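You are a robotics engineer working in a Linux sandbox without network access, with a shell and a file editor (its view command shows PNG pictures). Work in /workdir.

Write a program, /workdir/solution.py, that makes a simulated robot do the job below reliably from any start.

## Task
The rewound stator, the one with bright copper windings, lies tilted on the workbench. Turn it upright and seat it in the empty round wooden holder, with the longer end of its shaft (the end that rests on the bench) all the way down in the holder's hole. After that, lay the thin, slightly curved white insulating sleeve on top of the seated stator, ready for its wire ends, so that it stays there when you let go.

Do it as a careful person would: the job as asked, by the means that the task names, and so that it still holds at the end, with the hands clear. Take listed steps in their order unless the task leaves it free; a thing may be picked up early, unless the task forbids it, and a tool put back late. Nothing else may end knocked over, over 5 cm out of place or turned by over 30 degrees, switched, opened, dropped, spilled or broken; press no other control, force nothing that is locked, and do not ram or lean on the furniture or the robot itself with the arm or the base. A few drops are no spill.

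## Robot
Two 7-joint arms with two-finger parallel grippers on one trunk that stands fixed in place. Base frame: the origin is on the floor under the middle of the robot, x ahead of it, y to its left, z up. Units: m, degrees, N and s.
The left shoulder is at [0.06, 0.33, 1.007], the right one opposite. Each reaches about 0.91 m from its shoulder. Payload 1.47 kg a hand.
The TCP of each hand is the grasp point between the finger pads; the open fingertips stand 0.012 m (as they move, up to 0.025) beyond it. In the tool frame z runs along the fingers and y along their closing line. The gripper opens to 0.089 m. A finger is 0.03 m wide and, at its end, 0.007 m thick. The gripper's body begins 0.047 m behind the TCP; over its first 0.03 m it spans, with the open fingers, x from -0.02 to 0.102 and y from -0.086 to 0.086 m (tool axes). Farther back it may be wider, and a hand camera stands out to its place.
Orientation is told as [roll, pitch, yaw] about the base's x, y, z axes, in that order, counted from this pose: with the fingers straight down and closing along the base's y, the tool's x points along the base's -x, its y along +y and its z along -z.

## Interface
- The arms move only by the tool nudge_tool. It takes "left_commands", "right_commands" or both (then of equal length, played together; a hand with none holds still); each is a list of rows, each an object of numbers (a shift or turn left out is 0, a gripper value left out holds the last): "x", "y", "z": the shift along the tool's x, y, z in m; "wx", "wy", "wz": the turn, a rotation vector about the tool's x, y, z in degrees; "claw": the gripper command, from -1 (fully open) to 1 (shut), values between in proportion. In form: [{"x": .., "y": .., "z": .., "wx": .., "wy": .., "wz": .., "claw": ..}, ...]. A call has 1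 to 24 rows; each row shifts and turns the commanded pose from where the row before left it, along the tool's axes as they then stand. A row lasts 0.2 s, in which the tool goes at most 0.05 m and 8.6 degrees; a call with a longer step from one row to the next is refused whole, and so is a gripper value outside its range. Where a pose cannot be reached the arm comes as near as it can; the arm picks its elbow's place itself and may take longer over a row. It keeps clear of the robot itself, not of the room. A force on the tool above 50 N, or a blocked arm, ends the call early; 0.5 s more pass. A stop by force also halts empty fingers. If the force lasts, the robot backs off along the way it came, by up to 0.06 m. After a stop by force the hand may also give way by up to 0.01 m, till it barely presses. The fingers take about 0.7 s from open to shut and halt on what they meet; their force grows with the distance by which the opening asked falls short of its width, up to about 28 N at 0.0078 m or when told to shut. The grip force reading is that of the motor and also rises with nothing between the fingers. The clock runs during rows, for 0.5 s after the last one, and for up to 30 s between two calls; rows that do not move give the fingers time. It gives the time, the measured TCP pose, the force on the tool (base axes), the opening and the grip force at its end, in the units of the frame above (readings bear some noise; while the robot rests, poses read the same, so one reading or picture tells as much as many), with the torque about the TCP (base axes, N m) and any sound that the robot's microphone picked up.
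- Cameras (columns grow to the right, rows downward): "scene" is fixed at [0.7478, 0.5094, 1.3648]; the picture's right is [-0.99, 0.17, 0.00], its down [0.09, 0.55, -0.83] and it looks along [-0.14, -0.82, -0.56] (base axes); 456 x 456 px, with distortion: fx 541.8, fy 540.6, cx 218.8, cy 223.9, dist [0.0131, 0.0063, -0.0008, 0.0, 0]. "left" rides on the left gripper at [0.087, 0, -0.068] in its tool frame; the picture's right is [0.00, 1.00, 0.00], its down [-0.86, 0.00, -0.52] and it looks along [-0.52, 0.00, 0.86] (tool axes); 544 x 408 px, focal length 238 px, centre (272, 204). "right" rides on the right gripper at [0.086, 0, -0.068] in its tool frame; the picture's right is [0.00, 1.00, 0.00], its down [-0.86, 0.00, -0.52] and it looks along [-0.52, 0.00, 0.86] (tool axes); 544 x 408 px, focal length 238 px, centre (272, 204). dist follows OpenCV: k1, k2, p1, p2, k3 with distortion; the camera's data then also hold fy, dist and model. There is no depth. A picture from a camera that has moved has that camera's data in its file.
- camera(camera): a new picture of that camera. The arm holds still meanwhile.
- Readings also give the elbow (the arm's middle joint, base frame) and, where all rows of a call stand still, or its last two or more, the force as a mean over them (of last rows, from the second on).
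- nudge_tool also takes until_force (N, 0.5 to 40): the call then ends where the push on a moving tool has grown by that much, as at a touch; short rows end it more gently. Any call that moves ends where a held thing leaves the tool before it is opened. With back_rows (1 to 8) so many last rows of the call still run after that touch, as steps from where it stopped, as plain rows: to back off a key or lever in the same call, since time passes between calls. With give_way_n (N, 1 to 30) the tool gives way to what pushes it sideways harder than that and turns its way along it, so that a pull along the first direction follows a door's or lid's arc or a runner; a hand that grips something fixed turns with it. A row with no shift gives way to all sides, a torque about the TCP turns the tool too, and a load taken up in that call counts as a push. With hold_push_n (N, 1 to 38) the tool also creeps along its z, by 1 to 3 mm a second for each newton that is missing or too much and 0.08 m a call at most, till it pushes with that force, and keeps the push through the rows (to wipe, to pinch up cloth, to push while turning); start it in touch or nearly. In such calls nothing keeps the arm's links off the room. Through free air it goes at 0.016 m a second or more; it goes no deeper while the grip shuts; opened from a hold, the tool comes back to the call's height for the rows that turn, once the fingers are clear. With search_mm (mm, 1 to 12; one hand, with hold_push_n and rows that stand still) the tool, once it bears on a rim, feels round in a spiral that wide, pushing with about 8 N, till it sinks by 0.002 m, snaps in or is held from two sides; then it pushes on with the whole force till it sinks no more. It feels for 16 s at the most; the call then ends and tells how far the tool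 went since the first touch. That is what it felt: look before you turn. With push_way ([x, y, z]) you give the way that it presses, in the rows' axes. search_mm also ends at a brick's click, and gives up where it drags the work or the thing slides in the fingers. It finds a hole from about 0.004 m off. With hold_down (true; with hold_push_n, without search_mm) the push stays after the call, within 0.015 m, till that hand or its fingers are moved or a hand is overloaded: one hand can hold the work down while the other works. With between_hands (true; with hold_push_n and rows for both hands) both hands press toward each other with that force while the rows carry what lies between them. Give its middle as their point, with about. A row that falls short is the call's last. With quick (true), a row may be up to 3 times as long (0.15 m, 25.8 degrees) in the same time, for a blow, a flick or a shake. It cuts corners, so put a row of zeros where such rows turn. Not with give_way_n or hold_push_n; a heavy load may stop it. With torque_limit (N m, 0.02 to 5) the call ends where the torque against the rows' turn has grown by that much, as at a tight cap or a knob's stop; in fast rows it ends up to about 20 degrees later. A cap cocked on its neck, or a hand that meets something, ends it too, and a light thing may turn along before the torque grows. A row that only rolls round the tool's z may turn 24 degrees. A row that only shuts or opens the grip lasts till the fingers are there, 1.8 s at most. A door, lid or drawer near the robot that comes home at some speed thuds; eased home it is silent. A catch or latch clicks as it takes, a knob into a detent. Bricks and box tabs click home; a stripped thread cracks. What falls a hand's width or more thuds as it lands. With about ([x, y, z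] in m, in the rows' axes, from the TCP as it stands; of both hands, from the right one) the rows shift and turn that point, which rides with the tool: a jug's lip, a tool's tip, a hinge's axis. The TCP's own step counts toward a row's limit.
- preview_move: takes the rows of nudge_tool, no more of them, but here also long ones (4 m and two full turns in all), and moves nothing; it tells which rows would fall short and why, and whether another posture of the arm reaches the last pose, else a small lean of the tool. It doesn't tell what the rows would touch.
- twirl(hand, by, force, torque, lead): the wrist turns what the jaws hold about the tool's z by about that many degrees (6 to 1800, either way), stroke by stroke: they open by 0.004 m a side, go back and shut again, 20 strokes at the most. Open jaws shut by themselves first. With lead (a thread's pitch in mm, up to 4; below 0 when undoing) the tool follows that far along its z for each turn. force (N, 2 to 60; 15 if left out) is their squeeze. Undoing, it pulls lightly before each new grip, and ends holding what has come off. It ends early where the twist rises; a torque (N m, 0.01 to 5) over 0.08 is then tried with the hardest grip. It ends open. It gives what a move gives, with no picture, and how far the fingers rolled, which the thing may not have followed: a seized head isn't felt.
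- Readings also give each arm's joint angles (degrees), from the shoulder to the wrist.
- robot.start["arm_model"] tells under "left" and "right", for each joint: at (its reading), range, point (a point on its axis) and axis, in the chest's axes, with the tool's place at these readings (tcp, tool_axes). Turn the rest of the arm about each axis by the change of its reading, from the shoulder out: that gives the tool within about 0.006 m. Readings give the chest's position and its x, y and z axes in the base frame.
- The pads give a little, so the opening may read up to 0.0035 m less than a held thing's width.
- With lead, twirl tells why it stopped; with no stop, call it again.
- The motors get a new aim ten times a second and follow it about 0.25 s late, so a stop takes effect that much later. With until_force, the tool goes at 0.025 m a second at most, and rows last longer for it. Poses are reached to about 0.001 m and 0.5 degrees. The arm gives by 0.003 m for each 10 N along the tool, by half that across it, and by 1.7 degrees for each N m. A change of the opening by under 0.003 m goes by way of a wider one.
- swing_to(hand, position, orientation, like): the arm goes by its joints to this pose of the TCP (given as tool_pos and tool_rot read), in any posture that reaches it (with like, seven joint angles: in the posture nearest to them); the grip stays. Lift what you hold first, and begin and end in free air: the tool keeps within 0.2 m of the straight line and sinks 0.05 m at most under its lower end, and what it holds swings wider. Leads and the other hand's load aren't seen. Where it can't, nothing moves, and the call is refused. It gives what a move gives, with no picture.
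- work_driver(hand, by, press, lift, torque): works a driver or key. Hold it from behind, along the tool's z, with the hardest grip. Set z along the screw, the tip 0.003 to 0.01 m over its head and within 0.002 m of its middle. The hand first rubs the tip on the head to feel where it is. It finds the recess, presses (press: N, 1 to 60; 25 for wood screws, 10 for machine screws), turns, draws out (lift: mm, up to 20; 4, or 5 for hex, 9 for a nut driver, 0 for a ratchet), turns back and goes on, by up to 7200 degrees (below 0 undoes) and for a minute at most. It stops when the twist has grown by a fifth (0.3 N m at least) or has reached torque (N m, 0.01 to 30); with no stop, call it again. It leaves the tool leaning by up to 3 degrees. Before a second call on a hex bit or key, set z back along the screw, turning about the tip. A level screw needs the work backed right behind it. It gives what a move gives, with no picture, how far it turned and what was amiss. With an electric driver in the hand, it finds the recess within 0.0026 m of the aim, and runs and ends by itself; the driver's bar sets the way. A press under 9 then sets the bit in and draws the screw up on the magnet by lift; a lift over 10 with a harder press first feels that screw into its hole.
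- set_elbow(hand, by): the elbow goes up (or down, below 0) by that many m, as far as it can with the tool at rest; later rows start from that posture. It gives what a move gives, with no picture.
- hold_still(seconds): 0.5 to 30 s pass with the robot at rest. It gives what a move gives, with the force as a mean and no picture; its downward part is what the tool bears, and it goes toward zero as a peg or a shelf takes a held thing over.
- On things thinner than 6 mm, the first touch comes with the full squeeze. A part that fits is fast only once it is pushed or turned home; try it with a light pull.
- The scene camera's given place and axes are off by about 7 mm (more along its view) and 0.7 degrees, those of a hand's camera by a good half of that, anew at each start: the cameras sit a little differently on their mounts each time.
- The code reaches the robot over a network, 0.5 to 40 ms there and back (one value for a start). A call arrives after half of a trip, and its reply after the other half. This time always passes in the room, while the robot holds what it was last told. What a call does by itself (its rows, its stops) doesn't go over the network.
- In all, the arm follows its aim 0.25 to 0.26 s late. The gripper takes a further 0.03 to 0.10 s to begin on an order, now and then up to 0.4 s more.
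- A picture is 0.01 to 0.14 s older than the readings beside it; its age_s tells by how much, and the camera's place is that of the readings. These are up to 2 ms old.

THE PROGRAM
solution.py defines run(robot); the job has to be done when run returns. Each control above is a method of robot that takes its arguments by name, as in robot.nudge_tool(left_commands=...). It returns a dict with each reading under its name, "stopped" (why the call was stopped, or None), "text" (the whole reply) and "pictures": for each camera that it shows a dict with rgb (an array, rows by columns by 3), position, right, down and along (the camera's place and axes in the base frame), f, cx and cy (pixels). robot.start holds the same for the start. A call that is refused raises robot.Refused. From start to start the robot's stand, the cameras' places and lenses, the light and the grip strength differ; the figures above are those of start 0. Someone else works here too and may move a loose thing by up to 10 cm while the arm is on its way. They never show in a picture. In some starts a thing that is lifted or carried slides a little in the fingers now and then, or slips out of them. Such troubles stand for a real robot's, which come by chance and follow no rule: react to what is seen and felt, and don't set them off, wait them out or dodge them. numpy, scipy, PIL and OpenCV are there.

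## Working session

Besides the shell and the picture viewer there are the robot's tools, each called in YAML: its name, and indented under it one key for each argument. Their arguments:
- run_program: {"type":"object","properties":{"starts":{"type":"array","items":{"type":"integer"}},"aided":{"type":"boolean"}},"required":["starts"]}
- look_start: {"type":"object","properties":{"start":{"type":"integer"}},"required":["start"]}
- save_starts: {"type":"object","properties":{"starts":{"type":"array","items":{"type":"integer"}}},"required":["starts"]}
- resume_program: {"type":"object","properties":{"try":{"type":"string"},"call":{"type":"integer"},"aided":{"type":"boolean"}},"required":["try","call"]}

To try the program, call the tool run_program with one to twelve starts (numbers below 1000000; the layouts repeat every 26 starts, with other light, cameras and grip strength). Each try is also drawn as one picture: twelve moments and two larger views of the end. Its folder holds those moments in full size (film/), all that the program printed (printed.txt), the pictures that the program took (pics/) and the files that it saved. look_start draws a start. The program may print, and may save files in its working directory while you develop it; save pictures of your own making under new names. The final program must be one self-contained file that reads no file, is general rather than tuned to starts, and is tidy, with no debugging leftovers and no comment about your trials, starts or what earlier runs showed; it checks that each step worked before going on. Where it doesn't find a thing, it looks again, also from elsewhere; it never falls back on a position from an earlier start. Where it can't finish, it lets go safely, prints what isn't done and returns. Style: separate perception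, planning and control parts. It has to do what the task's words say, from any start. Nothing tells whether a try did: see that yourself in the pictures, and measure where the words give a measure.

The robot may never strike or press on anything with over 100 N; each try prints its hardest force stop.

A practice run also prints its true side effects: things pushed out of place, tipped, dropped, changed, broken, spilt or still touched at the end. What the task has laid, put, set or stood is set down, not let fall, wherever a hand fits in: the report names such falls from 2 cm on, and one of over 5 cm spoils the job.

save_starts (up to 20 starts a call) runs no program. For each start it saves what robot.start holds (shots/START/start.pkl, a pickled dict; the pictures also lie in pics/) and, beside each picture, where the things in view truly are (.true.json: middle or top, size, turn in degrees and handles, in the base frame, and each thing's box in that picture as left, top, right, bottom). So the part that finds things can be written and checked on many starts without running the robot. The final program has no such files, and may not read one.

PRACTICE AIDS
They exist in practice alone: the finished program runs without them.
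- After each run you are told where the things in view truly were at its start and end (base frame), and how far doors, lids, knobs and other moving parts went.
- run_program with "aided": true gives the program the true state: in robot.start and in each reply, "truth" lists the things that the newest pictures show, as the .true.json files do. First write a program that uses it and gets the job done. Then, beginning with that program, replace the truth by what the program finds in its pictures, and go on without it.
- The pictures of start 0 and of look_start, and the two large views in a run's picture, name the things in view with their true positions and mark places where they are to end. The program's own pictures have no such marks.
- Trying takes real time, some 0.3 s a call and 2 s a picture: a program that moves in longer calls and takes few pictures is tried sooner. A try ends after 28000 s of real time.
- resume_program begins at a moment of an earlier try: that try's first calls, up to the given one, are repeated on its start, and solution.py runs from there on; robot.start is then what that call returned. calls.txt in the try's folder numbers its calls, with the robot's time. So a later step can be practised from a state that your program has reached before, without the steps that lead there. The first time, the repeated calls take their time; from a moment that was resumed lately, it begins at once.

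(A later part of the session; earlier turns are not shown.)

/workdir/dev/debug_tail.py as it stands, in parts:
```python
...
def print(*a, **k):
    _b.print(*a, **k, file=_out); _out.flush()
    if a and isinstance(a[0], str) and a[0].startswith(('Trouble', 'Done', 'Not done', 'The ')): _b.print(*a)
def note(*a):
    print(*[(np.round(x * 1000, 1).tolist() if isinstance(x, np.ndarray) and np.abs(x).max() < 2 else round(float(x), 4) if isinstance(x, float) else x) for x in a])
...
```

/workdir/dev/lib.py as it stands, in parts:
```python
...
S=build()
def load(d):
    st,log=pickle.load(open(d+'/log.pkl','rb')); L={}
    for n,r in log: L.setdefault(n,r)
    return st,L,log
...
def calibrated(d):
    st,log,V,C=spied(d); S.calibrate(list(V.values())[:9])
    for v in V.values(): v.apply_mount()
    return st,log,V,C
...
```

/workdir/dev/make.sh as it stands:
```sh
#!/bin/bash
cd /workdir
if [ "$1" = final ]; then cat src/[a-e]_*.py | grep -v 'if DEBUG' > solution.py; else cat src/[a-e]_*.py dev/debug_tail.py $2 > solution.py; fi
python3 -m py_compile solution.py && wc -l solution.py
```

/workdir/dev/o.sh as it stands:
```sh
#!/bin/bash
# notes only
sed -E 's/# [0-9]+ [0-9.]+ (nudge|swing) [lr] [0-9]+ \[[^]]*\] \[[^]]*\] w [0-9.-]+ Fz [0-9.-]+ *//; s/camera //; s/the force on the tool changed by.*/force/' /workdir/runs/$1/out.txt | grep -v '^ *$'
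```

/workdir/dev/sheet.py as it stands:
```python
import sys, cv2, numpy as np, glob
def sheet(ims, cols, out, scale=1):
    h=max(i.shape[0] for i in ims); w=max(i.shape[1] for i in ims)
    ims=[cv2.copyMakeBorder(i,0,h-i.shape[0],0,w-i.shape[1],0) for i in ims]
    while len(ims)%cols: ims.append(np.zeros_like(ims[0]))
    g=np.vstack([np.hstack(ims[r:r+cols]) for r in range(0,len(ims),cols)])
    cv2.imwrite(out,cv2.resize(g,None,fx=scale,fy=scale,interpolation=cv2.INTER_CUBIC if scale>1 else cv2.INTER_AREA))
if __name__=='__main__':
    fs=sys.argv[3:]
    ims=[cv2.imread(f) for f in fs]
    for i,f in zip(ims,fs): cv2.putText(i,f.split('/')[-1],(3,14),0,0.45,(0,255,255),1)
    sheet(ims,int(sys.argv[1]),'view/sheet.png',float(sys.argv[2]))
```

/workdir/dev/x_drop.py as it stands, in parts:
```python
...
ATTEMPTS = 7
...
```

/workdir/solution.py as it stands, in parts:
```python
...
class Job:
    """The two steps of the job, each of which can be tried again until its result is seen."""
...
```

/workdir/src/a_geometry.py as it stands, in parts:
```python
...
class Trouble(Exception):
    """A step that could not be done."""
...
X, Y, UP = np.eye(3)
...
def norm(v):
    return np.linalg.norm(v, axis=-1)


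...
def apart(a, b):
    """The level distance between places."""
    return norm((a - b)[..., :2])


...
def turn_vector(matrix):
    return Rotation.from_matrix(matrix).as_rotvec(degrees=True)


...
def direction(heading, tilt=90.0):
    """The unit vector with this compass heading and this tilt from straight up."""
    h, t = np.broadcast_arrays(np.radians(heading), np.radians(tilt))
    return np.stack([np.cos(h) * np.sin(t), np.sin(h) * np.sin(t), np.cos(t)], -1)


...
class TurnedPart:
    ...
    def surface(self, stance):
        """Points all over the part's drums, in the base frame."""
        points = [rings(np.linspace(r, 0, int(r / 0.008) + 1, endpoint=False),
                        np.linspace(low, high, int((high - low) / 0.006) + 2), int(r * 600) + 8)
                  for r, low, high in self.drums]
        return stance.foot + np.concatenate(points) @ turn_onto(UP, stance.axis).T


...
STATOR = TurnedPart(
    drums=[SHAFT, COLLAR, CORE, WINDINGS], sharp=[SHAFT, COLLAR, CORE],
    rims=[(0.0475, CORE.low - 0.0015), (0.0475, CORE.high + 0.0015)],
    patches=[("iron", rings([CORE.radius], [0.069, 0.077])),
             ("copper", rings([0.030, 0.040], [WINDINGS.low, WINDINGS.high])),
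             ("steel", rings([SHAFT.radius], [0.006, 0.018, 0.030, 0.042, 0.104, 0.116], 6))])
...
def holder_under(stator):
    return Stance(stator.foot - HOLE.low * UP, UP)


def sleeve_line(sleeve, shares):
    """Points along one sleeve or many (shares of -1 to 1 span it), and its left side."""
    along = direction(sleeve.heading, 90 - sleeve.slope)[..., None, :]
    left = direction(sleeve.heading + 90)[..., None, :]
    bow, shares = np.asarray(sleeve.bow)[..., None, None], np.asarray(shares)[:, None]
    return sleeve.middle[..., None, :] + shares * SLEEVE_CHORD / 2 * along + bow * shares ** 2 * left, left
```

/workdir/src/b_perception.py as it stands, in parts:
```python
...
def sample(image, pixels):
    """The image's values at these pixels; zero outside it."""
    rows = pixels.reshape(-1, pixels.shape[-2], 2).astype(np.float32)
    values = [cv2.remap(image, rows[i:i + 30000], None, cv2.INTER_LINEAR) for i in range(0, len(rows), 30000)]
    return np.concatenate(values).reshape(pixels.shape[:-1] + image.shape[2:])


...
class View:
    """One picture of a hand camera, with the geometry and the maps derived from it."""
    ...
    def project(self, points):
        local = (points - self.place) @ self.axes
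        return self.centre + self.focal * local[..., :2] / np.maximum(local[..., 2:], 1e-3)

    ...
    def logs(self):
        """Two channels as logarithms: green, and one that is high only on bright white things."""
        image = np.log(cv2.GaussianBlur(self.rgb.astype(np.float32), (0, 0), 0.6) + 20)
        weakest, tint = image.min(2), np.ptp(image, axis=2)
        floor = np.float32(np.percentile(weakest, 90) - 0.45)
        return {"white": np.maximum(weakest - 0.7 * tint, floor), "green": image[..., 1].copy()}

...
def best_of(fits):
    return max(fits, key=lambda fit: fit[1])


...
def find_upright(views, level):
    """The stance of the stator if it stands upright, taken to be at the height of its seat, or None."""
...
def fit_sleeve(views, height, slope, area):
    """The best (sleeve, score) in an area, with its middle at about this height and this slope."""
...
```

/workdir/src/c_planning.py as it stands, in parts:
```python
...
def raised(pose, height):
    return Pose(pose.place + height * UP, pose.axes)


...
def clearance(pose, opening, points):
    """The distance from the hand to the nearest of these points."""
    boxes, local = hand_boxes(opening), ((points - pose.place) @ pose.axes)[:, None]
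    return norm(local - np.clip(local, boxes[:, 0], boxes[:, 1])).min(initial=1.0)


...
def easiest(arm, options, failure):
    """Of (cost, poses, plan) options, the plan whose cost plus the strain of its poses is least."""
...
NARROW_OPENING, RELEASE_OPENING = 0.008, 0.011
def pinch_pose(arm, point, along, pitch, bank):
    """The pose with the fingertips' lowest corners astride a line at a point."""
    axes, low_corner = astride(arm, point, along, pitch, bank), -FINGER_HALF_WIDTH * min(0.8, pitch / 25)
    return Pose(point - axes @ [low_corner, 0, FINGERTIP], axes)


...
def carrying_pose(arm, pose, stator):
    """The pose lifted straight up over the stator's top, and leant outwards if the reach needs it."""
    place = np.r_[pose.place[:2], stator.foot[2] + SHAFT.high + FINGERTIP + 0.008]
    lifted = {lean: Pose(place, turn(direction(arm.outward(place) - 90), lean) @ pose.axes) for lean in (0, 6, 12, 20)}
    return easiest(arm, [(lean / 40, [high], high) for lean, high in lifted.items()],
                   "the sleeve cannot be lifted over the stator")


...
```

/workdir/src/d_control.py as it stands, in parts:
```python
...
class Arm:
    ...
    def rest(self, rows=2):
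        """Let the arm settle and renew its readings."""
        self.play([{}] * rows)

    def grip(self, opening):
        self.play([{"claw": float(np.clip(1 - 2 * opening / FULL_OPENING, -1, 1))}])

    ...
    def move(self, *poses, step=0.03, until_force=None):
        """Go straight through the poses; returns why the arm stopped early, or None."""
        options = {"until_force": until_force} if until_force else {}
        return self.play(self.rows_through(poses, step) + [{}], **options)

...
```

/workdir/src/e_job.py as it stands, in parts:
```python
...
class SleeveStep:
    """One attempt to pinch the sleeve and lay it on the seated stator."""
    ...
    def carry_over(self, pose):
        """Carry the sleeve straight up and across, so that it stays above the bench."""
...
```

```bash
cd /workdir; cat > dev/x_lean.py <<'EOF'

import time as _t
_rng = np.random.default_rng(int(_t.time() * 1000) % 2 ** 31); _drops = [0]
_lay = SleeveStep.lay; ATTEMPTS = 5
def _leaning(self):
    if _drops[0] >= 1: return _lay(self)
    _drops[0] += 1
    solid = np.concatenate([STATOR.surface(self.stator)]); options = []
    want = _rng.uniform(20, 130); r = _rng.uniform(0.068, 0.076)
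    start = carrying_pose(self.arm.model, self.pinch.pose, self.stator)
    for h, flip, bank, pitch in product(range(0, 180, 10), (0, 180), (0, 7), (0, 10, 20, 30)):
        point = holder_under(self.stator).foot + r * direction(h) + 0.0135 * UP
        pose = pinch_pose(self.arm.model, point, h + flip, pitch, bank)
        if all(clearance(raised(pose, z), RELEASE_OPENING, solid) > 0.002 for z in (0, .03, .06)) and norm(turn_vector(pose.axes @ start.axes.T)) < 130:
            options.append((abs(h - want) / 20 + abs(pitch - self.pinch.pitch) / 10, [pose], pose))
    pose = easiest(self.arm.model, options, 'no leaning place')
    self.carry_over(pose); self.arm.move(raised(pose, 0.002), step=0.005, until_force=6)
    self.arm.grip(RELEASE_OPENING); self.arm.rest(3)
    note('LEANT', self.arm.pose.place - self.stator.foot)
    self.arm.move(raised(self.arm.pose, 0.08), step=0.008)
    self.arm.grip(0.0); raise Trouble('laid aside on purpose')
SleeveStep.lay = _leaning
_loc = Job.locate_sleeve
def _located(self):
    try: _loc(self)
    finally:
        T = [t['centre'] for n, k, r in self.arms['right'].robot.log if n == 'camera' for t in r.get('truth') or [] if 'sleeve' in t['name']]
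        note('SLEEVE', self.sleeve and self.sleeve.middle - self.seated.foot, self.sleeve and (round(self.sleeve.heading), self.sleeve.slope), 'true', T and np.array(T[-1]) - self.seated.foot)
Job.locate_sleeve = _located
EOF
dev/make.sh x dev/x_lean.py
```

```text
1731 solution.py
```

run_program:
  starts: [3,4,5,7]
  aided: true

```text
start 3: the program ran to its end; ended at 819 s after 363 calls; force stops 0; side effects: none; picture: runs/040_start3/film.png
truly, at the start (base frame, m): rewound stator middle [0.768, -0.284, 0.799], turned 98.0 degrees; right stator holder hole top [0.775, -0.16, 0.766], turned -90.0 degrees; curved glass sleeve middle [0.739, -0.051, 0.762]
truly, at the end (base frame, m): rewound stator middle [0.775, -0.16, 0.827], turned 111.0 degrees; right stator holder hole top [0.775, -0.16, 0.766], turned -90.0 degrees; curved glass sleeve middle [0.763, -0.094, 0.769]; taped mixer shell middle [0.78, 0.251, 0.805], turned -90.0 degrees; green screwdriver middle [0.789, -0.428, 0.768], turned 43.0 degrees; combination pliers middle [0.788, -0.475, 0.768], turned -98.0 degrees
truly, parts that move: paper press lever turns from 0 (shut) to 31 (open) degrees: -0 at the start, -0 to -0 on the way, -0 at the end; red wire stripper handle turns from 10 (shut) to -14 (open) degrees: 0 at the start, 0 to 0 on the way, 0 at the end; grey motor shaft turns from 0 (shut) to 360 (open) degrees: 0.1 at the start, 0.1 to 0.1 on the way, 0.1 at the end; cream motor shaft turns from 0 (shut) to 360 (open) degrees: -0 at the start, -0 to -0 on the way, -0 at the end; fan stand spindle turns from 0 (shut) to 360 (open) degrees: -0 at the start, -0 to -0 on the way, -0 at the end; green long-nose pliers handle turns from 2 (shut) to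 -22 (open) degrees: -0 at the start, -0 to -0 on the way, -0 at the end; combination pliers handle turns from -1 (shut) to 28 (open) degrees: -0 at the start, -0 to -0 on the way, -0 at the end; speed switch stem turns from 0 (shut) to 135 (open) degrees: 0 at the start, 0 to 0 on the way, 0 at the end
Trouble: laid aside on purpose.
Trouble: the sleeve is nowhere to be seen.
Trouble: the sleeve is nowhere to be seen.
Trouble: the sleeve is nowhere to be seen.
Trouble: the sleeve is nowhere to be seen.
Not done: the sleeve is not lying on the seated stator.

start 4: the program ran to its end; ended at 310 s after 155 calls; force stops 0; side effects: none; picture: runs/040_start4/film.png
truly, at the start (base frame, m): rewound stator middle [0.768, -0.234, 0.799], turned 98.0 degrees; right stator holder hole top [0.775, -0.11, 0.766], turned -90.0 degrees; curved glass sleeve middle [0.739, 0.0, 0.762]
truly, at the end (base frame, m): rewound stator middle [0.776, -0.109, 0.827], turned 115.0 degrees; right stator holder hole top [0.775, -0.11, 0.766], turned -90.0 degrees; curved glass sleeve middle [0.787, -0.135, 0.855]; taped mixer shell middle [0.78, 0.301, 0.805], turned -90.0 degrees; green screwdriver middle [0.789, -0.378, 0.768], turned 43.0 degrees; combination pliers middle [0.788, -0.425, 0.768], turned -98.0 degrees; combination pliers handle middle [0.801, -0.45, 0.768], turned to -0.0 degrees (shut -1.0, open 28.0)
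truly, parts that move: combination pliers handle turns from -1 (shut) to 28 (open) degrees: -0 at the start, -0 to -0 on the way, -0 at the end; paper press lever turns from 0 (shut) to 31 (open) degrees: -0 at the start, -0 to -0 on the way, -0 at the end; red wire stripper handle turns from 10 (shut) to -14 (open) degrees: 0 at the start, 0 to 0 on the way, 0 at the end; grey motor shaft turns from 0 (shut) to 360 (open) degrees: 0.1 at the start, 0.1 to 0.1 on the way, 0.1 at the end; fan stand spindle turns from 0 (shut) to 360 (open) degrees: -0 at the start, -0 to -0 on the way, -0 at the end; speed switch stem turns from 0 (shut) to 135 (open) degrees: 0 at the start, 0 to 0 on the way, 0 at the end; green long-nose pliers handle turns from 2 (shut) to -22 (open) degrees: -0 at the start, -0 to -0 on the way, -0 at the end
Trouble: no leaning place.
Done: the stator is seated and the sleeve lies on top of it.

start 5: the program ran to its end; ended at 311 s after 157 calls; force stops 0; side effects: none; picture: runs/040_start5/film.png
truly, at the start (base frame, m): rewound stator middle [0.718, -0.234, 0.799], turned 98.0 degrees; right stator holder hole top [0.725, -0.11, 0.766], turned -90.0 degrees; curved glass sleeve middle [0.689, -0.001, 0.762]
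truly, at the end (base frame, m): rewound stator middle [0.724, -0.111, 0.827], turned 115.0 degrees; right stator holder hole top [0.725, -0.11, 0.766], turned -90.0 degrees; curved glass sleeve middle [0.733, -0.142, 0.855]; taped mixer shell middle [0.73, 0.301, 0.805], turned -90.0 degrees; green screwdriver middle [0.739, -0.378, 0.768], turned 43.0 degrees; combination pliers middle [0.738, -0.425, 0.768], turned -98.0 degrees; combination pliers handle middle [0.751, -0.451, 0.768], turned to -0.0 degrees (shut -1.0, open 28.0); paper press lever middle [0.756, 0.15, 0.813], turned to -0.0 degrees (shut 0.0, open 31.0); red screwdriver middle [0.822, -0.398, 0.773], turned 55.0 degrees; red wire stripper middle [0.759, 0.22, 0.765], turned -142.0 degrees; slot paper middle [0.712, 0.151, 0.76], turned -2.0 degrees
truly, parts that move: combination pliers handle turns from -1 (shut) to 28 (open) degrees: -0 at the start, -0 to -0 on the way, -0 at the end; paper press lever turns from 0 (shut) to 31 (open) degrees: -0 at the start, -0 to -0 on the way, -0 at the end; grey motor shaft turns from 0 (shut) to 360 (open) degrees: 0.1 at the start, 0.1 to 0.1 on the way, 0.1 at the end; red wire stripper handle turns from 10 (shut) to -14 (open) degrees: 0 at the start, 0 to 0 on the way, 0 at the end; cream motor shaft turns from 0 (shut) to 360 (open) degrees: -0 at the start, -0 to -0 on the way, -0 at the end; green long-nose pliers handle turns from 2 (shut) to -22 (open) degrees: -0 at the start, -0 to -0 on the way, -0 at the end; fan stand spindle turns from 0 (shut) to 360 (open) degrees: -0 at the start, -0 to -0 on the way, -0 at the end; speed switch stem turns from 0 (shut) to 135 (open) degrees: 0 at the start, 0 to 0 on the way, 0 at the end
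Trouble: no leaning place.
Done: the stator is seated and the sleeve lies on top of it.

start 7: the program ran to its end; ended at 311 s after 161 calls; force stops 0; side effects: none; picture: runs/040_start7/film.png
truly, at the start (base frame, m): rewound stator middle [0.768, -0.234, 0.799], turned 98.0 degrees; right stator holder hole top [0.775, -0.11, 0.766], turned -90.0 degrees; curved glass sleeve middle [0.739, -0.001, 0.762]; slot paper middle [0.762, 0.151, 0.76], turned -2.0 degrees; paper press lever middle [0.806, 0.15, 0.813], turned to -0.0 degrees (shut 0.0, open 31.0); slot paper middle [0.791, 0.058, 0.76], turned -122.0 degrees; taped mixer shell middle [0.78, 0.301, 0.805], turned -90.0 degrees
truly, at the end (base frame, m): rewound stator middle [0.775, -0.11, 0.827], turned 115.0 degrees; right stator holder hole top [0.775, -0.11, 0.766], turned -90.0 degrees; curved glass sleeve middle [0.784, -0.131, 0.855]; green screwdriver middle [0.789, -0.378, 0.768], turned 43.0 degrees; combination pliers middle [0.788, -0.425, 0.768], turned -98.0 degrees; combination pliers handle middle [0.801, -0.451, 0.768], turned to -0.0 degrees (shut -1.0, open 28.0)
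truly, parts that move: paper press lever turns from 0 (shut) to 31 (open) degrees: -0 at the start, -0 to -0 on the way, -0 at the end; combination pliers handle turns from -1 (shut) to 28 (open) degrees: -0 at the start, -0 to -0 on the way, -0 at the end; red wire stripper handle turns from 10 (shut) to -14 (open) degrees: 0 at the start, 0 to 0 on the way, 0 at the end; grey motor shaft turns from 0 (shut) to 360 (open) degrees: 0.1 at the start, 0.1 to 0.1 on the way, 0.1 at the end; fan stand spindle turns from 0 (shut) to 360 (open) degrees: -0 at the start, -0 to -0 on the way, -0 at the end; speed switch stem turns from 0 (shut) to 135 (open) degrees: 0 at the start, 0 to 0 on the way, 0 at the end
Trouble: no leaning place.
Done: the stator is seated and the sleeve lies on top of it.
```

```bash
cd /workdir; dev/o.sh 040_start3 | sed -n '/LEANT/,$p' | head -30 | cut -c1-260; cat dev/v.py; cat dev/lib.py; cat dev/t28.py
```

```text
LEANT [-14.9, 71.8, 32.1]
Trouble: laid aside on purpose.
# 118 right 
# 121 right seated 0.4 0.46 stands [0.2, -0.0, 0.0]
sleeve 0.32 sleeve on top None
# 124 right 
# 128 right sleeve [0.51, 0.52, 0.52, 0.66] 
# 132 right 
right hand out of reach, approached as far as the arm can: row 2 (row 2: the arm is stretched; short by 0.02 m
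right hand out of reach, approached as far as the arm can: row 1 (row 1: the arm is stretched; short by 0.012 
right hand out of reach, approached as far as the arm can: row 1 (row 1: the arm is stretched; short by 0.009 
sleeve [0.38, 0.44, 0.44, 0.44] sleeve [0.67, 0.55, 0.38, 0.52] 
# 141 right 
# 145 right sleeve [0.5, 0.39, 0.49, 0.62] 
# 149 right 
right hand out of reach, approached as far as the arm can: row 1 (row 1: the arm is stretched; short by 0.012 
right hand out of reach, approached as far as the arm can: row 1 (row 1: the arm is stretched; short by 0.017 
right hand out of reach, approached as far as the arm can: row 1 (row 1: the arm is stretched; short by 0.012 
sleeve [0.41, 0.4, 0.33, 0.46] 
# 160 left 
# 163 left 
# 168 right 
# 171 right 
# 174 right sleeve [0.36, 0.36, 0.34, 0.39] 
# 179 left 
# 184 right 
# 187 right 
# 190 right sleeve [0.41, 0.42, 0.39, 0.42] SLEEVE [-36.6, 108.8, -3.2] (105, 0.0) true [-11.0, 65.3, 2.5]
Trouble: the sleeve is nowhere to be seen.
# 193 right 
from lib import *
d=glob.glob('runs/'+sys.argv[1])[0]; st,log,V,C=spied(d); keys=[int(k) for k in sys.argv[2].split(',')] if len(sys.argv)>2 else list(V)
print(list(V)); show(V,keys,int(sys.argv[3]) if len(sys.argv)>3 else 3,float(sys.argv[4]) if len(sys.argv)>4 else .8)
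import sys, types, pickle, glob, time, numpy as np, cv2
sys.path.insert(0,'/workdir/dev')
from sheet import sheet
np.set_printoptions(suppress=True, linewidth=220, precision=2)
def build(debug=True):
    m=types.ModuleType('S'); m.DEBUG=debug
    for f in sorted(glob.glob('/workdir/src/[a-z]_*.py')): exec(compile(open(f).read(),f,'exec'),m.__dict__)
    return m
S=build()
def load(d):
    st,log=pickle.load(open(d+'/log.pkl','rb')); L={}
    for n,r in log: L.setdefault(n,r)
    return st,L,log
def truth(r,name):
    for t in r['truth']:
        if t['name']==name: return t
def tstator(r):
    t=truth(r,'rewound stator'); a=S.direction(t['yaw']-90,t['tilt']); return S.Stance(np.array(t['centre'])-0.061*a,a)
def tholder(r):
    H=np.array(truth(r,'right stator holder hole')['top']); H[2]=0.76; return S.Stance(H,S.UP)
def views(st,L):
    C={h:S.Camera(st['pictures'][h]) for h in ('left','right')}
    return {n:S.View(p,C[h]) for n,r in L.items() for h,p in r['pictures'].items() if h in C}
def overlay(v,items,centre,half=70,size=390):
    u=v.project(centre); u=np.round(u)+.5; k=size/(2*half)
    im=cv2.resize(cv2.getRectSubPix(v.rgb,(2*half,2*half),(float(u[0]),float(u[1])))[...,::-1],(size,size),interpolation=cv2.INTER_CUBIC)
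    for part,s,col in items:
        if s is None: continue
        A=S.frame(s.axis,v.place-s.foot); p,_=part.outline((v.place-s.foot)@A,0.003)
        for q in (v.project(s.foot+p@A.T)-u)*k+size/2-.5: cv2.circle(im,tuple(np.round(q*16).astype(int)),12,col,-1,cv2.LINE_AA,4)
    return im
def cached(d):
    st,L,log=load(d); C={h:S.Camera(st['pictures'][h]) for h in ('left','right')}
    for h,m in pickle.load(open('dev/mounts.pkl','rb'))[d].items(): C[h].mount=m
    return st,L,log,{n:S.View(p,C[h]) for n,r in L.items() for h,p in r['pictures'].items() if h in C},C
def spied(d):
    st,log=pickle.load(open(d+'/log.pkl','rb')); C={h:S.Camera(st['pictures'][h]) for h in ('left','right')}
    V={i+1:S.View(r['pictures'][k['camera']],C[k['camera']]) for i,(n,k,r) in enumerate(log) if n=='camera'}
    return st,log,V,C
def calibrated(d):
    st,log,V,C=spied(d); S.calibrate(list(V.values())[:9])
    for v in V.values(): v.apply_mount()
    return st,log,V,C
def show(V,keys,cols=3,scale=.8):
    ims=[]
    for k in keys:
        im=V[k].rgb[...,::-1].copy(); cv2.putText(im,str(k),(3,18),0,0.7,(0,255,255),2); ims.append(im)
    sheet(ims,cols,'view/sheet.png',scale)
from lib import *
from multiprocessing import Pool
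import re
S.DEBUG=False
def one(d):
    st,log,V,C=calibrated(d); txt=open(d.replace('dev/keep','runs')+'/out.txt').read(); cams=list(V); o=[d[-9:]]
    for m in re.finditer(r'# (\d+) camera right seated [\d. ]+(stands|seated)? ?\[',txt):
        k=int(m.group(1))
        if k not in cams: continue
        i=cams.index(k); vs=[V[c] for c in cams[i-1:i+1]]; s=S.find_upright(vs,.76)
        if s is None: continue
        top=s.foot+.088*S.UP; f,sc=S.fit_sleeve(vs,top[2],0.,top[:2,None]+[-.05,.05]); o.append('| %d: %.2f r%.0f'%(k,sc,1000*S.norm(f.middle-top)))
    for m in re.finditer(r'# (\d+) camera right sleeve ([\d.]+) sleeve \[([^\]]*)\]',txt):
        k=int(m.group(1)); p=np.array(eval(m.group(3)))/1000
        if k in cams: f,sc=S.fit_sleeve([V[k]],p[2],0.,p[:2,None]+[-.12,.12]); o.append('| near %s -> %.2f'%(m.group(2),sc))
    return ' '.join(o)
D=['runs/018_start%d'%s for s in (100,102,103,104,105,106,107)]+['runs/020_start0','runs/020_start1','runs/016_start3','runs/037_start4','runs/037_start8','runs/037_start3','runs/037_start5']
with Pool(2) as p:
    for r in p.imap(one,D): print(r)
```

```bash
cd /workdir; python3 dev/v.py 040_start3 118,121,124,128,132,141 3 .8; sed -n '/LEANT/,$p' runs/040_start3/out.txt | sed -n 8,26p | cut -c1-230
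```

```text
[5, 8, 13, 16, 19, 22, 26, 30, 34, 38, 44, 47, 54, 57, 60, 63, 75, 78, 83, 89, 93, 97, 118, 121, 124, 128, 132, 141, 145, 149, 160, 163, 168, 171, 174, 179, 184, 187, 190, 193, 196, 199, 203, 207, 218, 221, 226, 229, 232, 237, 242, 245, 248, 251, 254, 257, 261, 265, 276, 279, 284, 287, 290, 295, 300, 303, 306, 309, 312, 315, 319, 323, 329, 332, 337, 340, 343, 348, 353, 356, 359]
# 115 236.8 swing r 0 [662, -186, 980] [14, 13, -1, 134, 0, -27, 1] w 0.0106 Fz 0.7 
# 116 237.8 nudge r 2 [663, -186, 980] [14, 12, -1, 134, 0, -26, 0] w 0.0106 Fz 0.4 
# 117 239.1 nudge r 1 [663, -186, 980] [14, 12, -1, 134, 0, -26, 0] w 0.0887 Fz 0.0 
# 118 camera right # 119 240.8 swing r 0 [733, -169, 969] [14, 23, -1, 100, 1, 24, -1] w 0.0887 Fz 0.4 
# 120 241.8 nudge r 2 [733, -169, 969] [14, 23, -1, 100, 1, 24, -1] w 0.0887 Fz -0.1 
# 121 camera right seated 0.4 0.46 stands [0.2, -0.0, 0.0]
sleeve 0.32 sleeve on top None
# 122 246.9 swing r 0 [616, -101, 951] [22, 14, 0, 138, 0, -32, 0] w 0.0887 Fz 0.0 
# 123 250.2 nudge r 4 [633, -95, 891] [22, 27, 0, 133, 0, -40, 0] w 0.0887 Fz -0.8 
# 124 camera right # 125 251.5 nudge r 4 [614, -102, 949] [22, 14, 1, 139, 0, -33, 0] w 0.0887 Fz 1.2 
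# 126 253.4 swing r 0 [679, -75, 951] [21, 21, 2, 107, -2, 20, 1] w 0.0887 Fz -0.6 
# 127 257.1 nudge r 4 [696, -67, 880] [21, 30, 1, 105, -2, 12, 2] w 0.0887 Fz 0.0 
# 128 camera right sleeve [0.51, 0.52, 0.52, 0.66] # 129 265.9 nudge r 4 [677, -75, 949] [21, 20, 2, 107, -2, 19, 2] w 0.0887 Fz -0.2 
# 130 267.4 swing r 0 [750, 7, 951] [27, 39, -1, 98, -2, -17, 3] w 0.0887 Fz 0.4 
# 131 270.4 nudge r 3 [763, 13, 895] [27, 48, -1, 93, -2, -20, 2] w 0.0887 Fz -0.2 
# 132 camera right # 133 271.6 nudge r 3 [748, 6, 951] [27, 38, -1, 98, -2, -17, 2] w 0.0887 Fz 0.5 
# 134 273.6 swing r 0 [811, 37, 951] [26, 66, 2, 31, -2, 50, 0] w 0.0887 Fz 0.1 
# 135 275.3 nudge r 4 [817, 38, 925] [26, 72, 2, 24, -2, 51, 0] w 0.0887 Fz 0.0  right hand out of reach, approached as far as the arm can: row 2 (row 2: the arm is stretched; short by 0.02 m
# 136 276.3 nudge r 3 [818, 40, 915] [26, 73, 2, 24, -2, 50, 0] w 0.0887 Fz 0.3  right hand out of reach, approached as far as the arm can: row 1 (row 1: the arm is stretched; short by 0.012 
```

View /workdir/view/sheet.png

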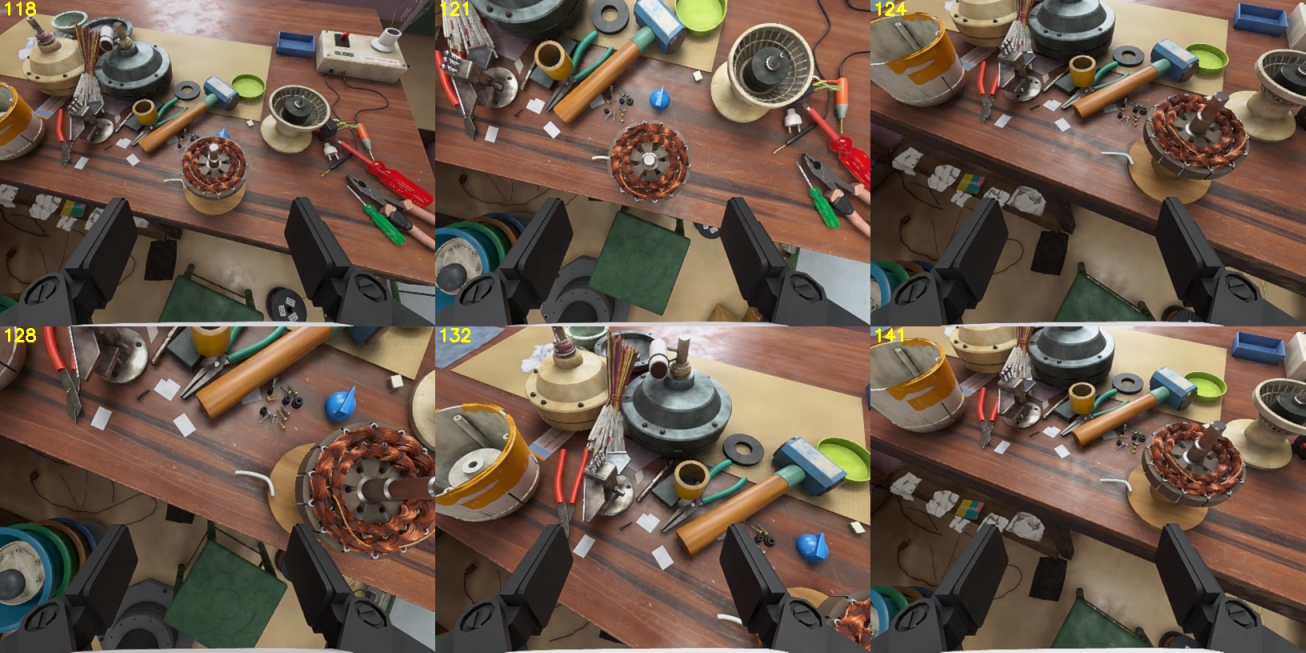

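```bash
cd /workdir; cat > dev/t30.py <<'EOF'
from lib import *
S.DEBUG=False
st,log,V,C=calibrated('runs/040_start3')
T=[t for t in log[127][2]['truth'] if 'sleeve' in t['name']]; print(T)
ims=[]
for ks in ((124,128),(141,145)):
    vs=[V[k] for k in ks]
    for area,name in ((S.WORK_AREA,'all'),(((.72,.81),(-.13,-.05)),'near')):
        for h,sl in S.SLEEVE_RESTS:
            f,sc=S.fit_sleeve(vs,.76+h+.002,sl,area); print(ks,name,h,sl,'%.2f'%sc,(f.middle*1000).round(),round(float(f.heading)),round(float(f.bow)*1000,1))
            if sl and ks[0]==124:
                for v in vs:
                    u=np.round(v.project(f.middle))+.5; half=50; k=300/(2*half)
                    im=cv2.resize(cv2.getRectSubPix(v.rgb,(2*half,2*half),(float(u[0]),float(u[1])))[...,::-1],(300,300),interpolation=cv2.INTER_CUBIC)
                    for q in (v.project(S.sleeve_line(f,np.linspace(-1,1,9))[0])-u)*k+150: cv2.circle(im,tuple(q.astype(int)),2,(0,255,0),-1)
                    ims.append(im)
sheet(ims,4,'view/sheet.png',1)
EOF
OMP_NUM_THREADS=1 python3 dev/t30.py
```

```text
[{'name': 'curved glass sleeve', 'centre': [0.763, -0.094, 0.769], 'corners': [[0.762, -0.068, 0.762], [0.762, -0.068, 0.762], [0.752, -0.114, 0.778], [0.761, -0.11, 0.775]], 'top_z': 0.778}]
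(124, 128) all 0.0 0.0 0.51 [770. -95. 764.] 87 8.9
(124, 128) all 0.012 0.0 0.51 [808. 213. 775.] 19 5.8
(124, 128) all 0.024 0.0 0.52 [792. 197. 785.] 10 5.0
(124, 128) all 0.007 15.0 0.62 [869.  63. 769.] 183 2.5
(124, 128) near 0.0 0.0 0.51 [770. -95. 764.] 87 8.9
(124, 128) near 0.012 0.0 0.39 [767. -89. 776.] 90 8.0
(124, 128) near 0.024 0.0 0.35 [765. -84. 785.] 97 7.8
(124, 128) near 0.007 15.0 0.50 [768. -88. 770.] 97 6.4
(141, 145) all 0.0 0.0 0.50 [769. -94. 764.] 88 8.1
(141, 145) all 0.012 0.0 0.49 [807. 213. 776.] 19 5.7
(141, 145) all 0.024 0.0 0.49 [803. 198. 788.] 23 6.3
(141, 145) all 0.007 15.0 0.62 [870.  63. 769.] 183 2.5
(141, 145) near 0.0 0.0 0.50 [769. -94. 764.] 88 8.1
(141, 145) near 0.012 0.0 0.39 [767. -84. 774.] 98 8.2
(141, 145) near 0.024 0.0 0.36 [765. -83. 784.] 97 7.6
(141, 145) near 0.007 15.0 0.50 [768. -93. 770.] 92 7.8
```

View /workdir/view/sheet.png

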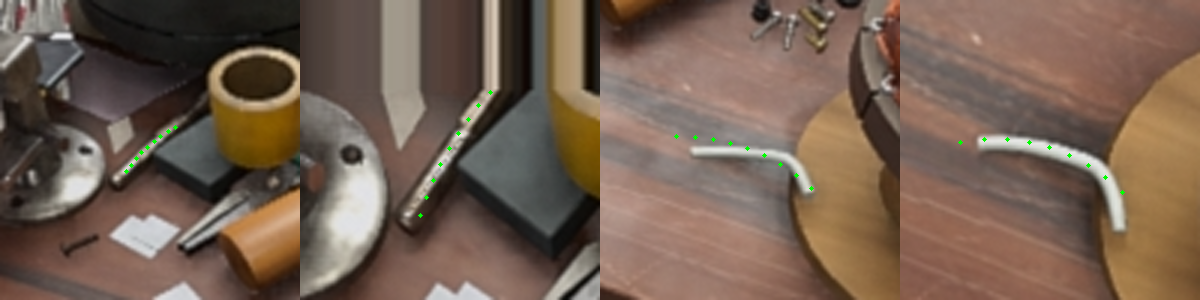

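```bash
cd /workdir; ls runs/*/log.pkl dev/keep/*/log.pkl 2>/dev/null | tr '\n' ' '; echo; for r in 040_start3 040_start4 040_start5 040_start7 039_start0 039_start2 038_start8; do echo $r $(dev/o.sh $r 2>/dev/null | grep -o 'sleeve \[0[^]]*\]\|sleeve 0[.0-9]*' | head -8 | tr '\n' ' '); done; cat dev/t27.py
```

```text
dev/keep/037_start6/log.pkl dev/keep/037_start7/log.pkl runs/004_start0/log.pkl runs/005_start0/log.pkl runs/006_start0/log.pkl runs/007_start0/log.pkl runs/008_start0/log.pkl runs/009_start0/log.pkl runs/010_start1/log.pkl runs/010_start10/log.pkl runs/010_start2/log.pkl runs/010_start3/log.pkl runs/010_start4/log.pkl runs/010_start5/log.pkl runs/010_start6/log.pkl runs/010_start7/log.pkl runs/010_start8/log.pkl runs/010_start9/log.pkl runs/013_start11/log.pkl runs/013_start13/log.pkl runs/013_start2/log.pkl runs/013_start3/log.pkl runs/013_start5/log.pkl runs/013_start9/log.pkl runs/014_start3/log.pkl runs/016_start13/log.pkl runs/016_start3/log.pkl runs/017_start13/log.pkl runs/018_start100/log.pkl runs/018_start101/log.pkl runs/018_start102/log.pkl runs/018_start103/log.pkl runs/018_start104/log.pkl runs/018_start105/log.pkl runs/018_start106/log.pkl runs/018_start107/log.pkl runs/019_start1/log.pkl runs/019_start2/log.pkl runs/019_start4/log.pkl runs/019_start6/log.pkl runs/020_start0/log.pkl runs/020_start1/log.pkl runs/021_start2/log.pkl runs/022_start2/log.pkl runs/023_start2/log.pkl runs/030_start2/log.pkl runs/031_start2/log.pkl runs/031_start3/log.pkl runs/031_start4/log.pkl runs/032_start0/log.pkl runs/032_start1/log.pkl runs/035_start1/log.pkl runs/036_start2/log.pkl runs/037_start3/log.pkl runs/037_start4/log.pkl runs/037_start5/log.pkl runs/037_start6/log.pkl runs/037_start7/log.pkl runs/037_start8/log.pkl runs/038_start6/log.pkl runs/038_start7/log.pkl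 runs/038_start8/log.pkl runs/038_start9/log.pkl runs/039_start0/log.pkl runs/039_start1/log.pkl runs/039_start2/log.pkl runs/039_start9/log.pkl runs/040_start3/log.pkl runs/040_start4/log.pkl runs/040_start5/log.pkl runs/040_start7/log.pkl 
040_start3 sleeve [0.67, 0.55, 0.38, 0.52] sleeve [0.8, 0.64, 0.55, 0.71] sleeve 0.81 sleeve 0.32 sleeve [0.51, 0.52, 0.52, 0.66] sleeve [0.38, 0.44, 0.44, 0.44] sleeve [0.67, 0.55, 0.38, 0.52] sleeve [0.5, 0.39, 0.49, 0.62]
040_start4 sleeve [0.69, 0.52, 0.32, 0.51] sleeve [0.82, 0.65, 0.56, 0.72] sleeve 0.82 sleeve 0.39 sleeve [0.82, 0.65, 0.55, 0.77] sleeve 0.82 sleeve 0.86
040_start5 sleeve [0.62, 0.48, 0.33, 0.49] sleeve [0.79, 0.63, 0.53, 0.69] sleeve 0.82 sleeve 0.37 sleeve [0.8, 0.65, 0.59, 0.72] sleeve 0.81 sleeve 0.82
040_start7 sleeve [0.64, 0.49, 0.34, 0.5] sleeve [0.81, 0.61, 0.53, 0.69] sleeve 0.76 sleeve 0.27 sleeve [0.81, 0.74, 0.54, 0.76] sleeve 0.79 sleeve 0.77
039_start0
039_start2
038_start8 sleeve [0.68, 0.57, 0.37, 0.55] sleeve [0.82, 0.64, 0.55, 0.72] sleeve 0.84 sleeve 0.46 sleeve [0.37, 0.41, 0.45, 0.56] sleeve [0.43, 0.5, 0.49, 0.51] sleeve [0.68, 0.57, 0.37, 0.55] sleeve [0.37, 0.43, 0.45, 0.55]
from lib import *
from multiprocessing import Pool
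import re
S.DEBUG=False
def feats(f,vs):
    p,_=S.sleeve_line(f,np.linspace(-.8,.8,9)); o=[]
    for v in vs:
        px=v.project(p); ok=S.sample(v.free,px)>.99
        if ok.mean()>.6:
            c=np.log(S.sample(v.rgb.astype(np.float32),px)[ok]+6); w=np.log(np.percentile(v.rgb.min(2),90)+6)
            o.append([np.median(c.min(1))-w,np.median(c.max(1)-c.min(1))])
    return np.mean(o,0).round(2) if o else ''
def one(a):
    d,sets,T=a; out=[]
    st,log,V,C=calibrated(d)
    for keys in sets:
        keys=[k for k in keys if k in V]; vs=[V[k] for k in keys]
        t=[t['centre'] for k in keys for t in log[k-1][2].get('truth') or [] if 'sleeve' in t['name']]; t=t[0] if t else T
        fits=[S.fit_sleeve(vs,.76+h+.002,sl,S.WORK_AREA) for h,sl in S.SLEEVE_RESTS]
        out.append(' '.join([d[-9:],str(len(keys))]+['| %s %.2f %s'%('T' if S.norm(f.middle[:2]-t[:2])<.012 else (f.middle[:2]*1000).round(),s,feats(f,vs)) for f,s in fits]))
    return '\n'.join(out)
A=[('dev/keep/037_start6',[(5,8,13,16,19),(86,90),(147,151),(173,176,181,184,187)],None),('dev/keep/037_start7',[(5,8,13,16,19),(153,157),(165,169)],None)]
for s in (100,102,103,104,105,106):
    d='runs/018_start%d'%s; txt=open(d+'/out.txt').read(); cams=[int(x) for x in re.findall(r'# (\d+) camera',txt)]
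    m=re.search(r'# (\d+) camera right sleeve [\d.]+ sleeve \[([^\]]*)\]',txt); i=cams.index(int(m.group(1)))
    A.append((d,[cams[:5],cams[i-2:i]],np.array(eval(m.group(2)))/1000))
with Pool(2) as p:
    for r in p.imap(one,A): print(r)
```

```bash
cd /workdir; cat > dev/t31.py <<'EOF'
# cache calibrated view sets for the sleeve finder
from lib import *
from multiprocessing import Pool
import re
S.DEBUG=False
def one(d):
    try: st,log,V,C=calibrated(d)
    except Exception as e: return []
    txt=open(d.replace('dev/keep','runs')+'/out.txt').read(); cams=list(V); out=[]
    def tr(keys):
        t=[t['centre'] for k in keys for t in log[k-1][2].get('truth') or [] if 'sleeve' in t['name']]
        return np.array(t[0]) if t else None
    def pack(keys): return [(log[k-1][2]['pictures'][log[k-1][1]['camera']],V[k].camera) for k in keys]
    T0=tr(cams[:5])
    m=re.search(r'camera right sleeve [\d.]+ sleeve \[([^\]]*)\] seen',txt)
    if T0 is None and m: T0=np.array(eval(m.group(1)))/1000
    if T0 is None: return []
    out.append((d[-10:],'wide',pack(cams[:5]),T0))
    n=0
    for m in re.finditer(r'# (\d+) camera right (seated [\d. ]+stands|sleeve (\[0|[\d.]+ sleeve \[\d))',txt):
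        k=int(m.group(1))
        if k not in cams: continue
        i=cams.index(k); kind='top' if 'seated' in m.group(2) else 'close' if m.group(3)=='[0' else 'near'
        keys=cams[i:i+1] if kind=='near' else cams[i-1:i+1]
        t=tr(keys)
        if t is None and 'truth' not in log[k-1][2] and kind!='top' and n<2: t=T0
        if kind!='top': n+=1
        if n>7: break
        out.append((d[-10:],kind+str(k),pack(keys),t))
    return out
D=['runs/018_start%d'%s for s in (100,102,103,104,105,106,107)]+['runs/020_start0','runs/020_start1','dev/keep/037_start6','dev/keep/037_start7']+glob.glob('runs/037_start[3458]')+glob.glob('runs/038_start*')+glob.glob('runs/040_start*')+['runs/039_start9']
with Pool(2) as p: R=sum(p.map(one,D),[])
pickle.dump([(a,b,[(pic,c.mount,c.cast) for pic,c in v],t) for a,b,v,t in R],open('/tmp/sl.pkl','wb'))
print(len(R)); 
from collections import Counter; print(Counter((re.sub(r'\d','',b),t is not None) for a,b,v,t in R))
EOF
sed -i 's/^S=build()/S=build(); sys.modules["S"]=S/' dev/lib.py; OMP_NUM_THREADS=1 timeout 560 python3 dev/t31.py
```

```text
148
Counter({('top', True): 55, ('near', True): 35, ('wide', True): 24, ('close', True): 20, ('top', False): 14})
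```

```bash
cd /workdir; cat > dev/t32.py <<'EOF'
from lib import *
from multiprocessing import Pool
import re, types
S.DEBUG=False
if len(sys.argv)>1: exec(open(sys.argv[1]).read(),S.__dict__)
R=pickle.load(open('/tmp/sl.pkl','rb'))
def mk(v): return [S.View(p,types.SimpleNamespace(mount=m,cast=c)) for p,m,c in v]
def feats(f,vs):
    p,_=S.sleeve_line(f,np.linspace(-.8,.8,17)); o=[]
    for v in vs:
        px=v.project(p); ok=S.sample(v.free,px)>.99
        if ok.mean()>.6:
            c=np.log(S.sample(v.rgb.astype(np.float32),px)[ok]+20); w=np.log(np.percentile(v.rgb.min(2),[90,99.5])+20)
            o.append([np.median(c.min(1))-w[0],np.median(c.min(1))-w[1],c.min(1).std()])
    return np.mean(o,0).round(2) if o else np.zeros(3)
def one(a):
    name,kind,v,t=a
    if t is None: return None
    vs=mk(v); k=re.sub(r'\d','',kind); match=S.sleeve_match
    if k=='top':
        s=S.find_upright(vs,.76)
        if s is None: return None
        top=s.foot+.088*S.UP; f,sc=S.fit_sleeve(vs,top[2],0.,top[:2,None]+[-.05,.05])
        return (name,kind,(sc,feats(f,vs)),None) if t[2]>.84 else (name,kind,None,(sc,feats(f,vs),f.middle))
    if t[2]>.84: return None
    rests=S.SLEEVE_RESTS if k!='near' else [(t[2]-.762,0.)]
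    f,sc=S.best_of([S.fit_sleeve(vs,.762+h,sl,t[:2,None]+[-.015,.015]) for h,sl in rests])
    S.sleeve_match=lambda s,views: match(s,views)*(S.apart(s.middle,t)>.045)
    g,sg=S.best_of([S.fit_sleeve(vs,.762+h,sl,S.WORK_AREA if k!='near' else t[:2,None]+[-.12,.12]) for h,sl in rests])
    S.sleeve_match=match
    return name,kind,(sc,feats(f,vs)),(sg,feats(g,vs),g.middle)
with Pool(2) as p: O=[o for o in p.map(one,R,1) if o]
pickle.dump(O,open('/tmp/slo.pkl','wb'))
for k in ('wide','close','near','top'):
    T=sorted([(o[2][0],o[0],o[1],o[2][1]) for o in O if o[1].startswith(k) and o[2]],key=lambda x:x[0]); F=sorted([(o[3][0],o[0],o[1],o[3][1],o[3][2]) for o in O if o[1].startswith(k) and o[3]],key=lambda x:-x[0])
    print(k,'TRUE med %.2f'%np.median([x[0] for x in T]),np.median([x[3] for x in T],0),'min',np.min([x[3] for x in T],0),'FALSE med %.2f'%np.median([x[0] for x in F]))
    for x in T[:4]: print('   T %.2f'%x[0],*x[1:])
    for x in F[:4]: print('   F %.2f'%x[0],*x[1:])
EOF
time OMP_NUM_THREADS=1 timeout 570 python3 dev/t32.py
```

```text
wide TRUE med 0.66 [ 0.28 -0.07  0.03] min [ 0.2  -0.16  0.02] FALSE med 0.38
   T 0.60 8_start107 wide [ 0.2  -0.14  0.02]
   T 0.62 040_start5 wide [ 0.23 -0.1   0.02]
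   T 0.62 037_start5 wide [ 0.22 -0.11  0.02]
   T 0.62 020_start1 wide [ 0.25 -0.13  0.03]
   F 0.40 020_start1 wide [-0.39 -0.76  0.29] [ 0.75 -0.24  0.77]
   F 0.40 8_start100 wide [-0.63 -0.98  0.3 ] [ 0.71 -0.25  0.77]
   F 0.40 038_start9 wide [-0.17 -0.56  0.34] [0.87 0.06 0.77]
   F 0.40 040_start3 wide [-0.06 -0.42  0.35] [ 0.74 -0.29  0.78]
close TRUE med 0.80 [ 0.46 -0.04  0.02] min [ 0.19 -0.2   0.01] FALSE med 0.60
   T 0.22 040_start3 close190 [ 0.24 -0.18  0.48]
   T 0.37 040_start3 close174 [ 0.19 -0.16  0.14]
   T 0.50 040_start3 close145 [ 0.35 -0.2   0.17]
   T 0.50 040_start3 close203 [ 0.46 -0.08  0.23]
   F 0.65 040_start4 close92 [ 0.31 -0.27  0.22] [0.86 0.11 0.77]
   F 0.64 040_start3 close203 [ 0.29 -0.25  0.13] [0.87 0.06 0.77]
   F 0.62 040_start3 close145 [ 0.29 -0.25  0.18] [0.87 0.06 0.77]
   F 0.62 040_start3 close128 [ 0.26 -0.28  0.19] [0.87 0.06 0.77]
near TRUE med 0.81 [ 0.48 -0.12  0.06] min [ 0.36 -0.21  0.02] FALSE med 0.31
   T 0.74 037_start7 near131 [ 0.36 -0.21  0.08]
   T 0.76 038_start7 near97 [ 0.4  -0.18  0.05]
   T 0.76 037_start7 near98 [ 0.39 -0.18  0.06]
   T 0.76 040_start7 near99 [ 0.42 -0.12  0.07]
   F 0.58 037_start4 near125 [ 0.19 -0.43  0.17] [0.85 0.06 0.76]
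   F 0.46 040_start4 near128 [ 0.14 -0.48  0.17] [0.85 0.06 0.76]
   F 0.44 040_start3 near97 [ 0.17 -0.45  0.17] [0.85 0.01 0.76]
   F 0.40 040_start5 near97 [ 0.07 -0.53  0.18] [0.8  0.05 0.76]
top TRUE med 0.83 [ 0.42 -0.01  0.01] min [-0.09 -0.43  0.01] FALSE med 0.34
   T 0.48 038_start8 top118 [ 0.37 -0.08  0.34]
   T 0.54 038_start7 top117 [-0.09 -0.43  0.2 ]
   T 0.77 040_start7 top156 [ 0.3  -0.04  0.01]
   T 0.77 020_start1 top120 [ 0.31 -0.07  0.02]
   F 0.41 037_start8 top75 [-0.01 -0.46  0.15] [ 0.77 -0.13  0.85]
   F 0.39 040_start4 top117 [-0.02 -0.48  0.13] [ 0.82 -0.12  0.85]
   F 0.38 038_start8 top78 [ 0.03 -0.42  0.11] [ 0.77 -0.11  0.85]
   F 0.38 037_start8 top113 [-0.09 -0.53  0.22] [ 0.74 -0.07  0.85]
real	5m50.925s
user	5m15.725s
sys	5m54.873s
```

```bash
cd /workdir; cat > /tmp/v1.py <<'EOF'
def _logs(self):
    image = np.log(cv2.GaussianBlur(self.rgb.astype(np.float32), (0, 0), 0.6) + 20)
    white = image.min(2) - 0.7 * np.ptp(image, axis=2)
    brightest = np.float32(np.percentile(white, 99.5))
    return {"white": 0.75 * np.clip(1 + (white - brightest) / 0.9, 0, 1) ** 2, "green": image[..., 1].copy()}
View.logs = cached_property(_logs); View.logs.__set_name__(View, 'logs')
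EOF
export MALLOC_MMAP_THRESHOLD_=2000000000 MALLOC_TRIM_THRESHOLD_=2000000000 OMP_NUM_THREADS=1 OPENCV_FOR_THREADS_NUM=1; time timeout 570 python3 dev/t32.py /tmp/v1.py
```

```text
wide TRUE med 0.62 [ 0.28 -0.07  0.03] min [ 0.2  -0.16  0.02] FALSE med 0.33
   T 0.55 8_start102 wide [ 0.2  -0.16  0.03]
   T 0.57 8_start107 wide [ 0.21 -0.13  0.02]
   T 0.58 040_start5 wide [ 0.23 -0.11  0.02]
   T 0.58 020_start1 wide [ 0.24 -0.13  0.03]
   F 0.40 037_start8 wide [ 0.18 -0.17  0.03] [ 0.64 -0.43  0.77]
   F 0.37 038_start9 wide [-0.37 -0.68  0.2 ] [ 1.   -0.32  0.79]
   F 0.37 8_start100 wide [-0.1  -0.41  0.26] [ 0.77 -0.35  0.77]
   F 0.36 039_start9 wide [-0.35 -0.67  0.16] [ 1.   -0.31  0.79]
close TRUE med 0.71 [ 0.41 -0.04  0.01] min [ 0.1  -0.25  0.01] FALSE med 0.40
   T 0.18 040_start3 close190 [ 0.23 -0.19  0.46]
   T 0.37 040_start3 close174 [ 0.1  -0.25  0.21]
   T 0.44 040_start3 close145 [ 0.34 -0.21  0.17]
   T 0.45 040_start3 close128 [ 0.32 -0.23  0.12]
   F 0.44 040_start3 close128 [ 0.27 -0.27  0.18] [0.87 0.06 0.77]
   F 0.43 040_start3 close203 [ 0.3  -0.25  0.14] [0.87 0.06 0.77]
   F 0.43 040_start3 close145 [ 0.3  -0.24  0.19] [0.87 0.06 0.77]
   F 0.42 040_start3 close190 [ 0.05 -0.36  0.19] [ 0.94 -0.24  0.79]
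near TRUE med 0.60 [ 0.48 -0.12  0.06] min [ 0.35 -0.22  0.01] FALSE med 0.15
   T 0.54 037_start7 near131 [ 0.35 -0.22  0.07]
   T 0.55 038_start7 near97 [ 0.4  -0.17  0.05]
   T 0.55 020_start1 near98 [ 0.43 -0.18  0.08]
   T 0.56 040_start7 near99 [ 0.42 -0.12  0.07]
   F 0.23 037_start4 near125 [ 0.52 -0.1   0.17] [0.84 0.13 0.76]
   F 0.18 8_start104 near98 [ 0.05 -0.46  0.41] [0.83 0.01 0.76]
   F 0.18 020_start0 near97 [ 0.1  -0.47  0.38] [0.83 0.01 0.76]
   F 0.17 040_start5 near130 [ 0.16 -0.43  0.41] [0.78 0.06 0.76]
top TRUE med 0.75 [ 0.42 -0.01  0.01] min [-0.09 -0.43  0.01] FALSE med 0.19
   T 0.41 038_start8 top118 [ 0.37 -0.08  0.34]
   T 0.44 038_start7 top117 [-0.09 -0.43  0.19]
   T 0.68 020_start1 top120 [ 0.31 -0.07  0.02]
   T 0.71 040_start7 top156 [ 0.29 -0.04  0.01]
   F 0.30 037_start4 top145 [ 0.11 -0.35  0.37] [ 0.74 -0.06  0.85]
   F 0.24 037_start8 top75 [ 0.02 -0.43  0.09] [ 0.77 -0.11  0.85]
   F 0.24 037_start8 top113 [-0.02 -0.47  0.15] [ 0.77 -0.12  0.85]
   F 0.23 040_start5 top119 [-0.03 -0.45  0.09] [ 0.77 -0.12  0.85]
real	2m48.901s
user	5m17.794s
sys	0m12.369s
```

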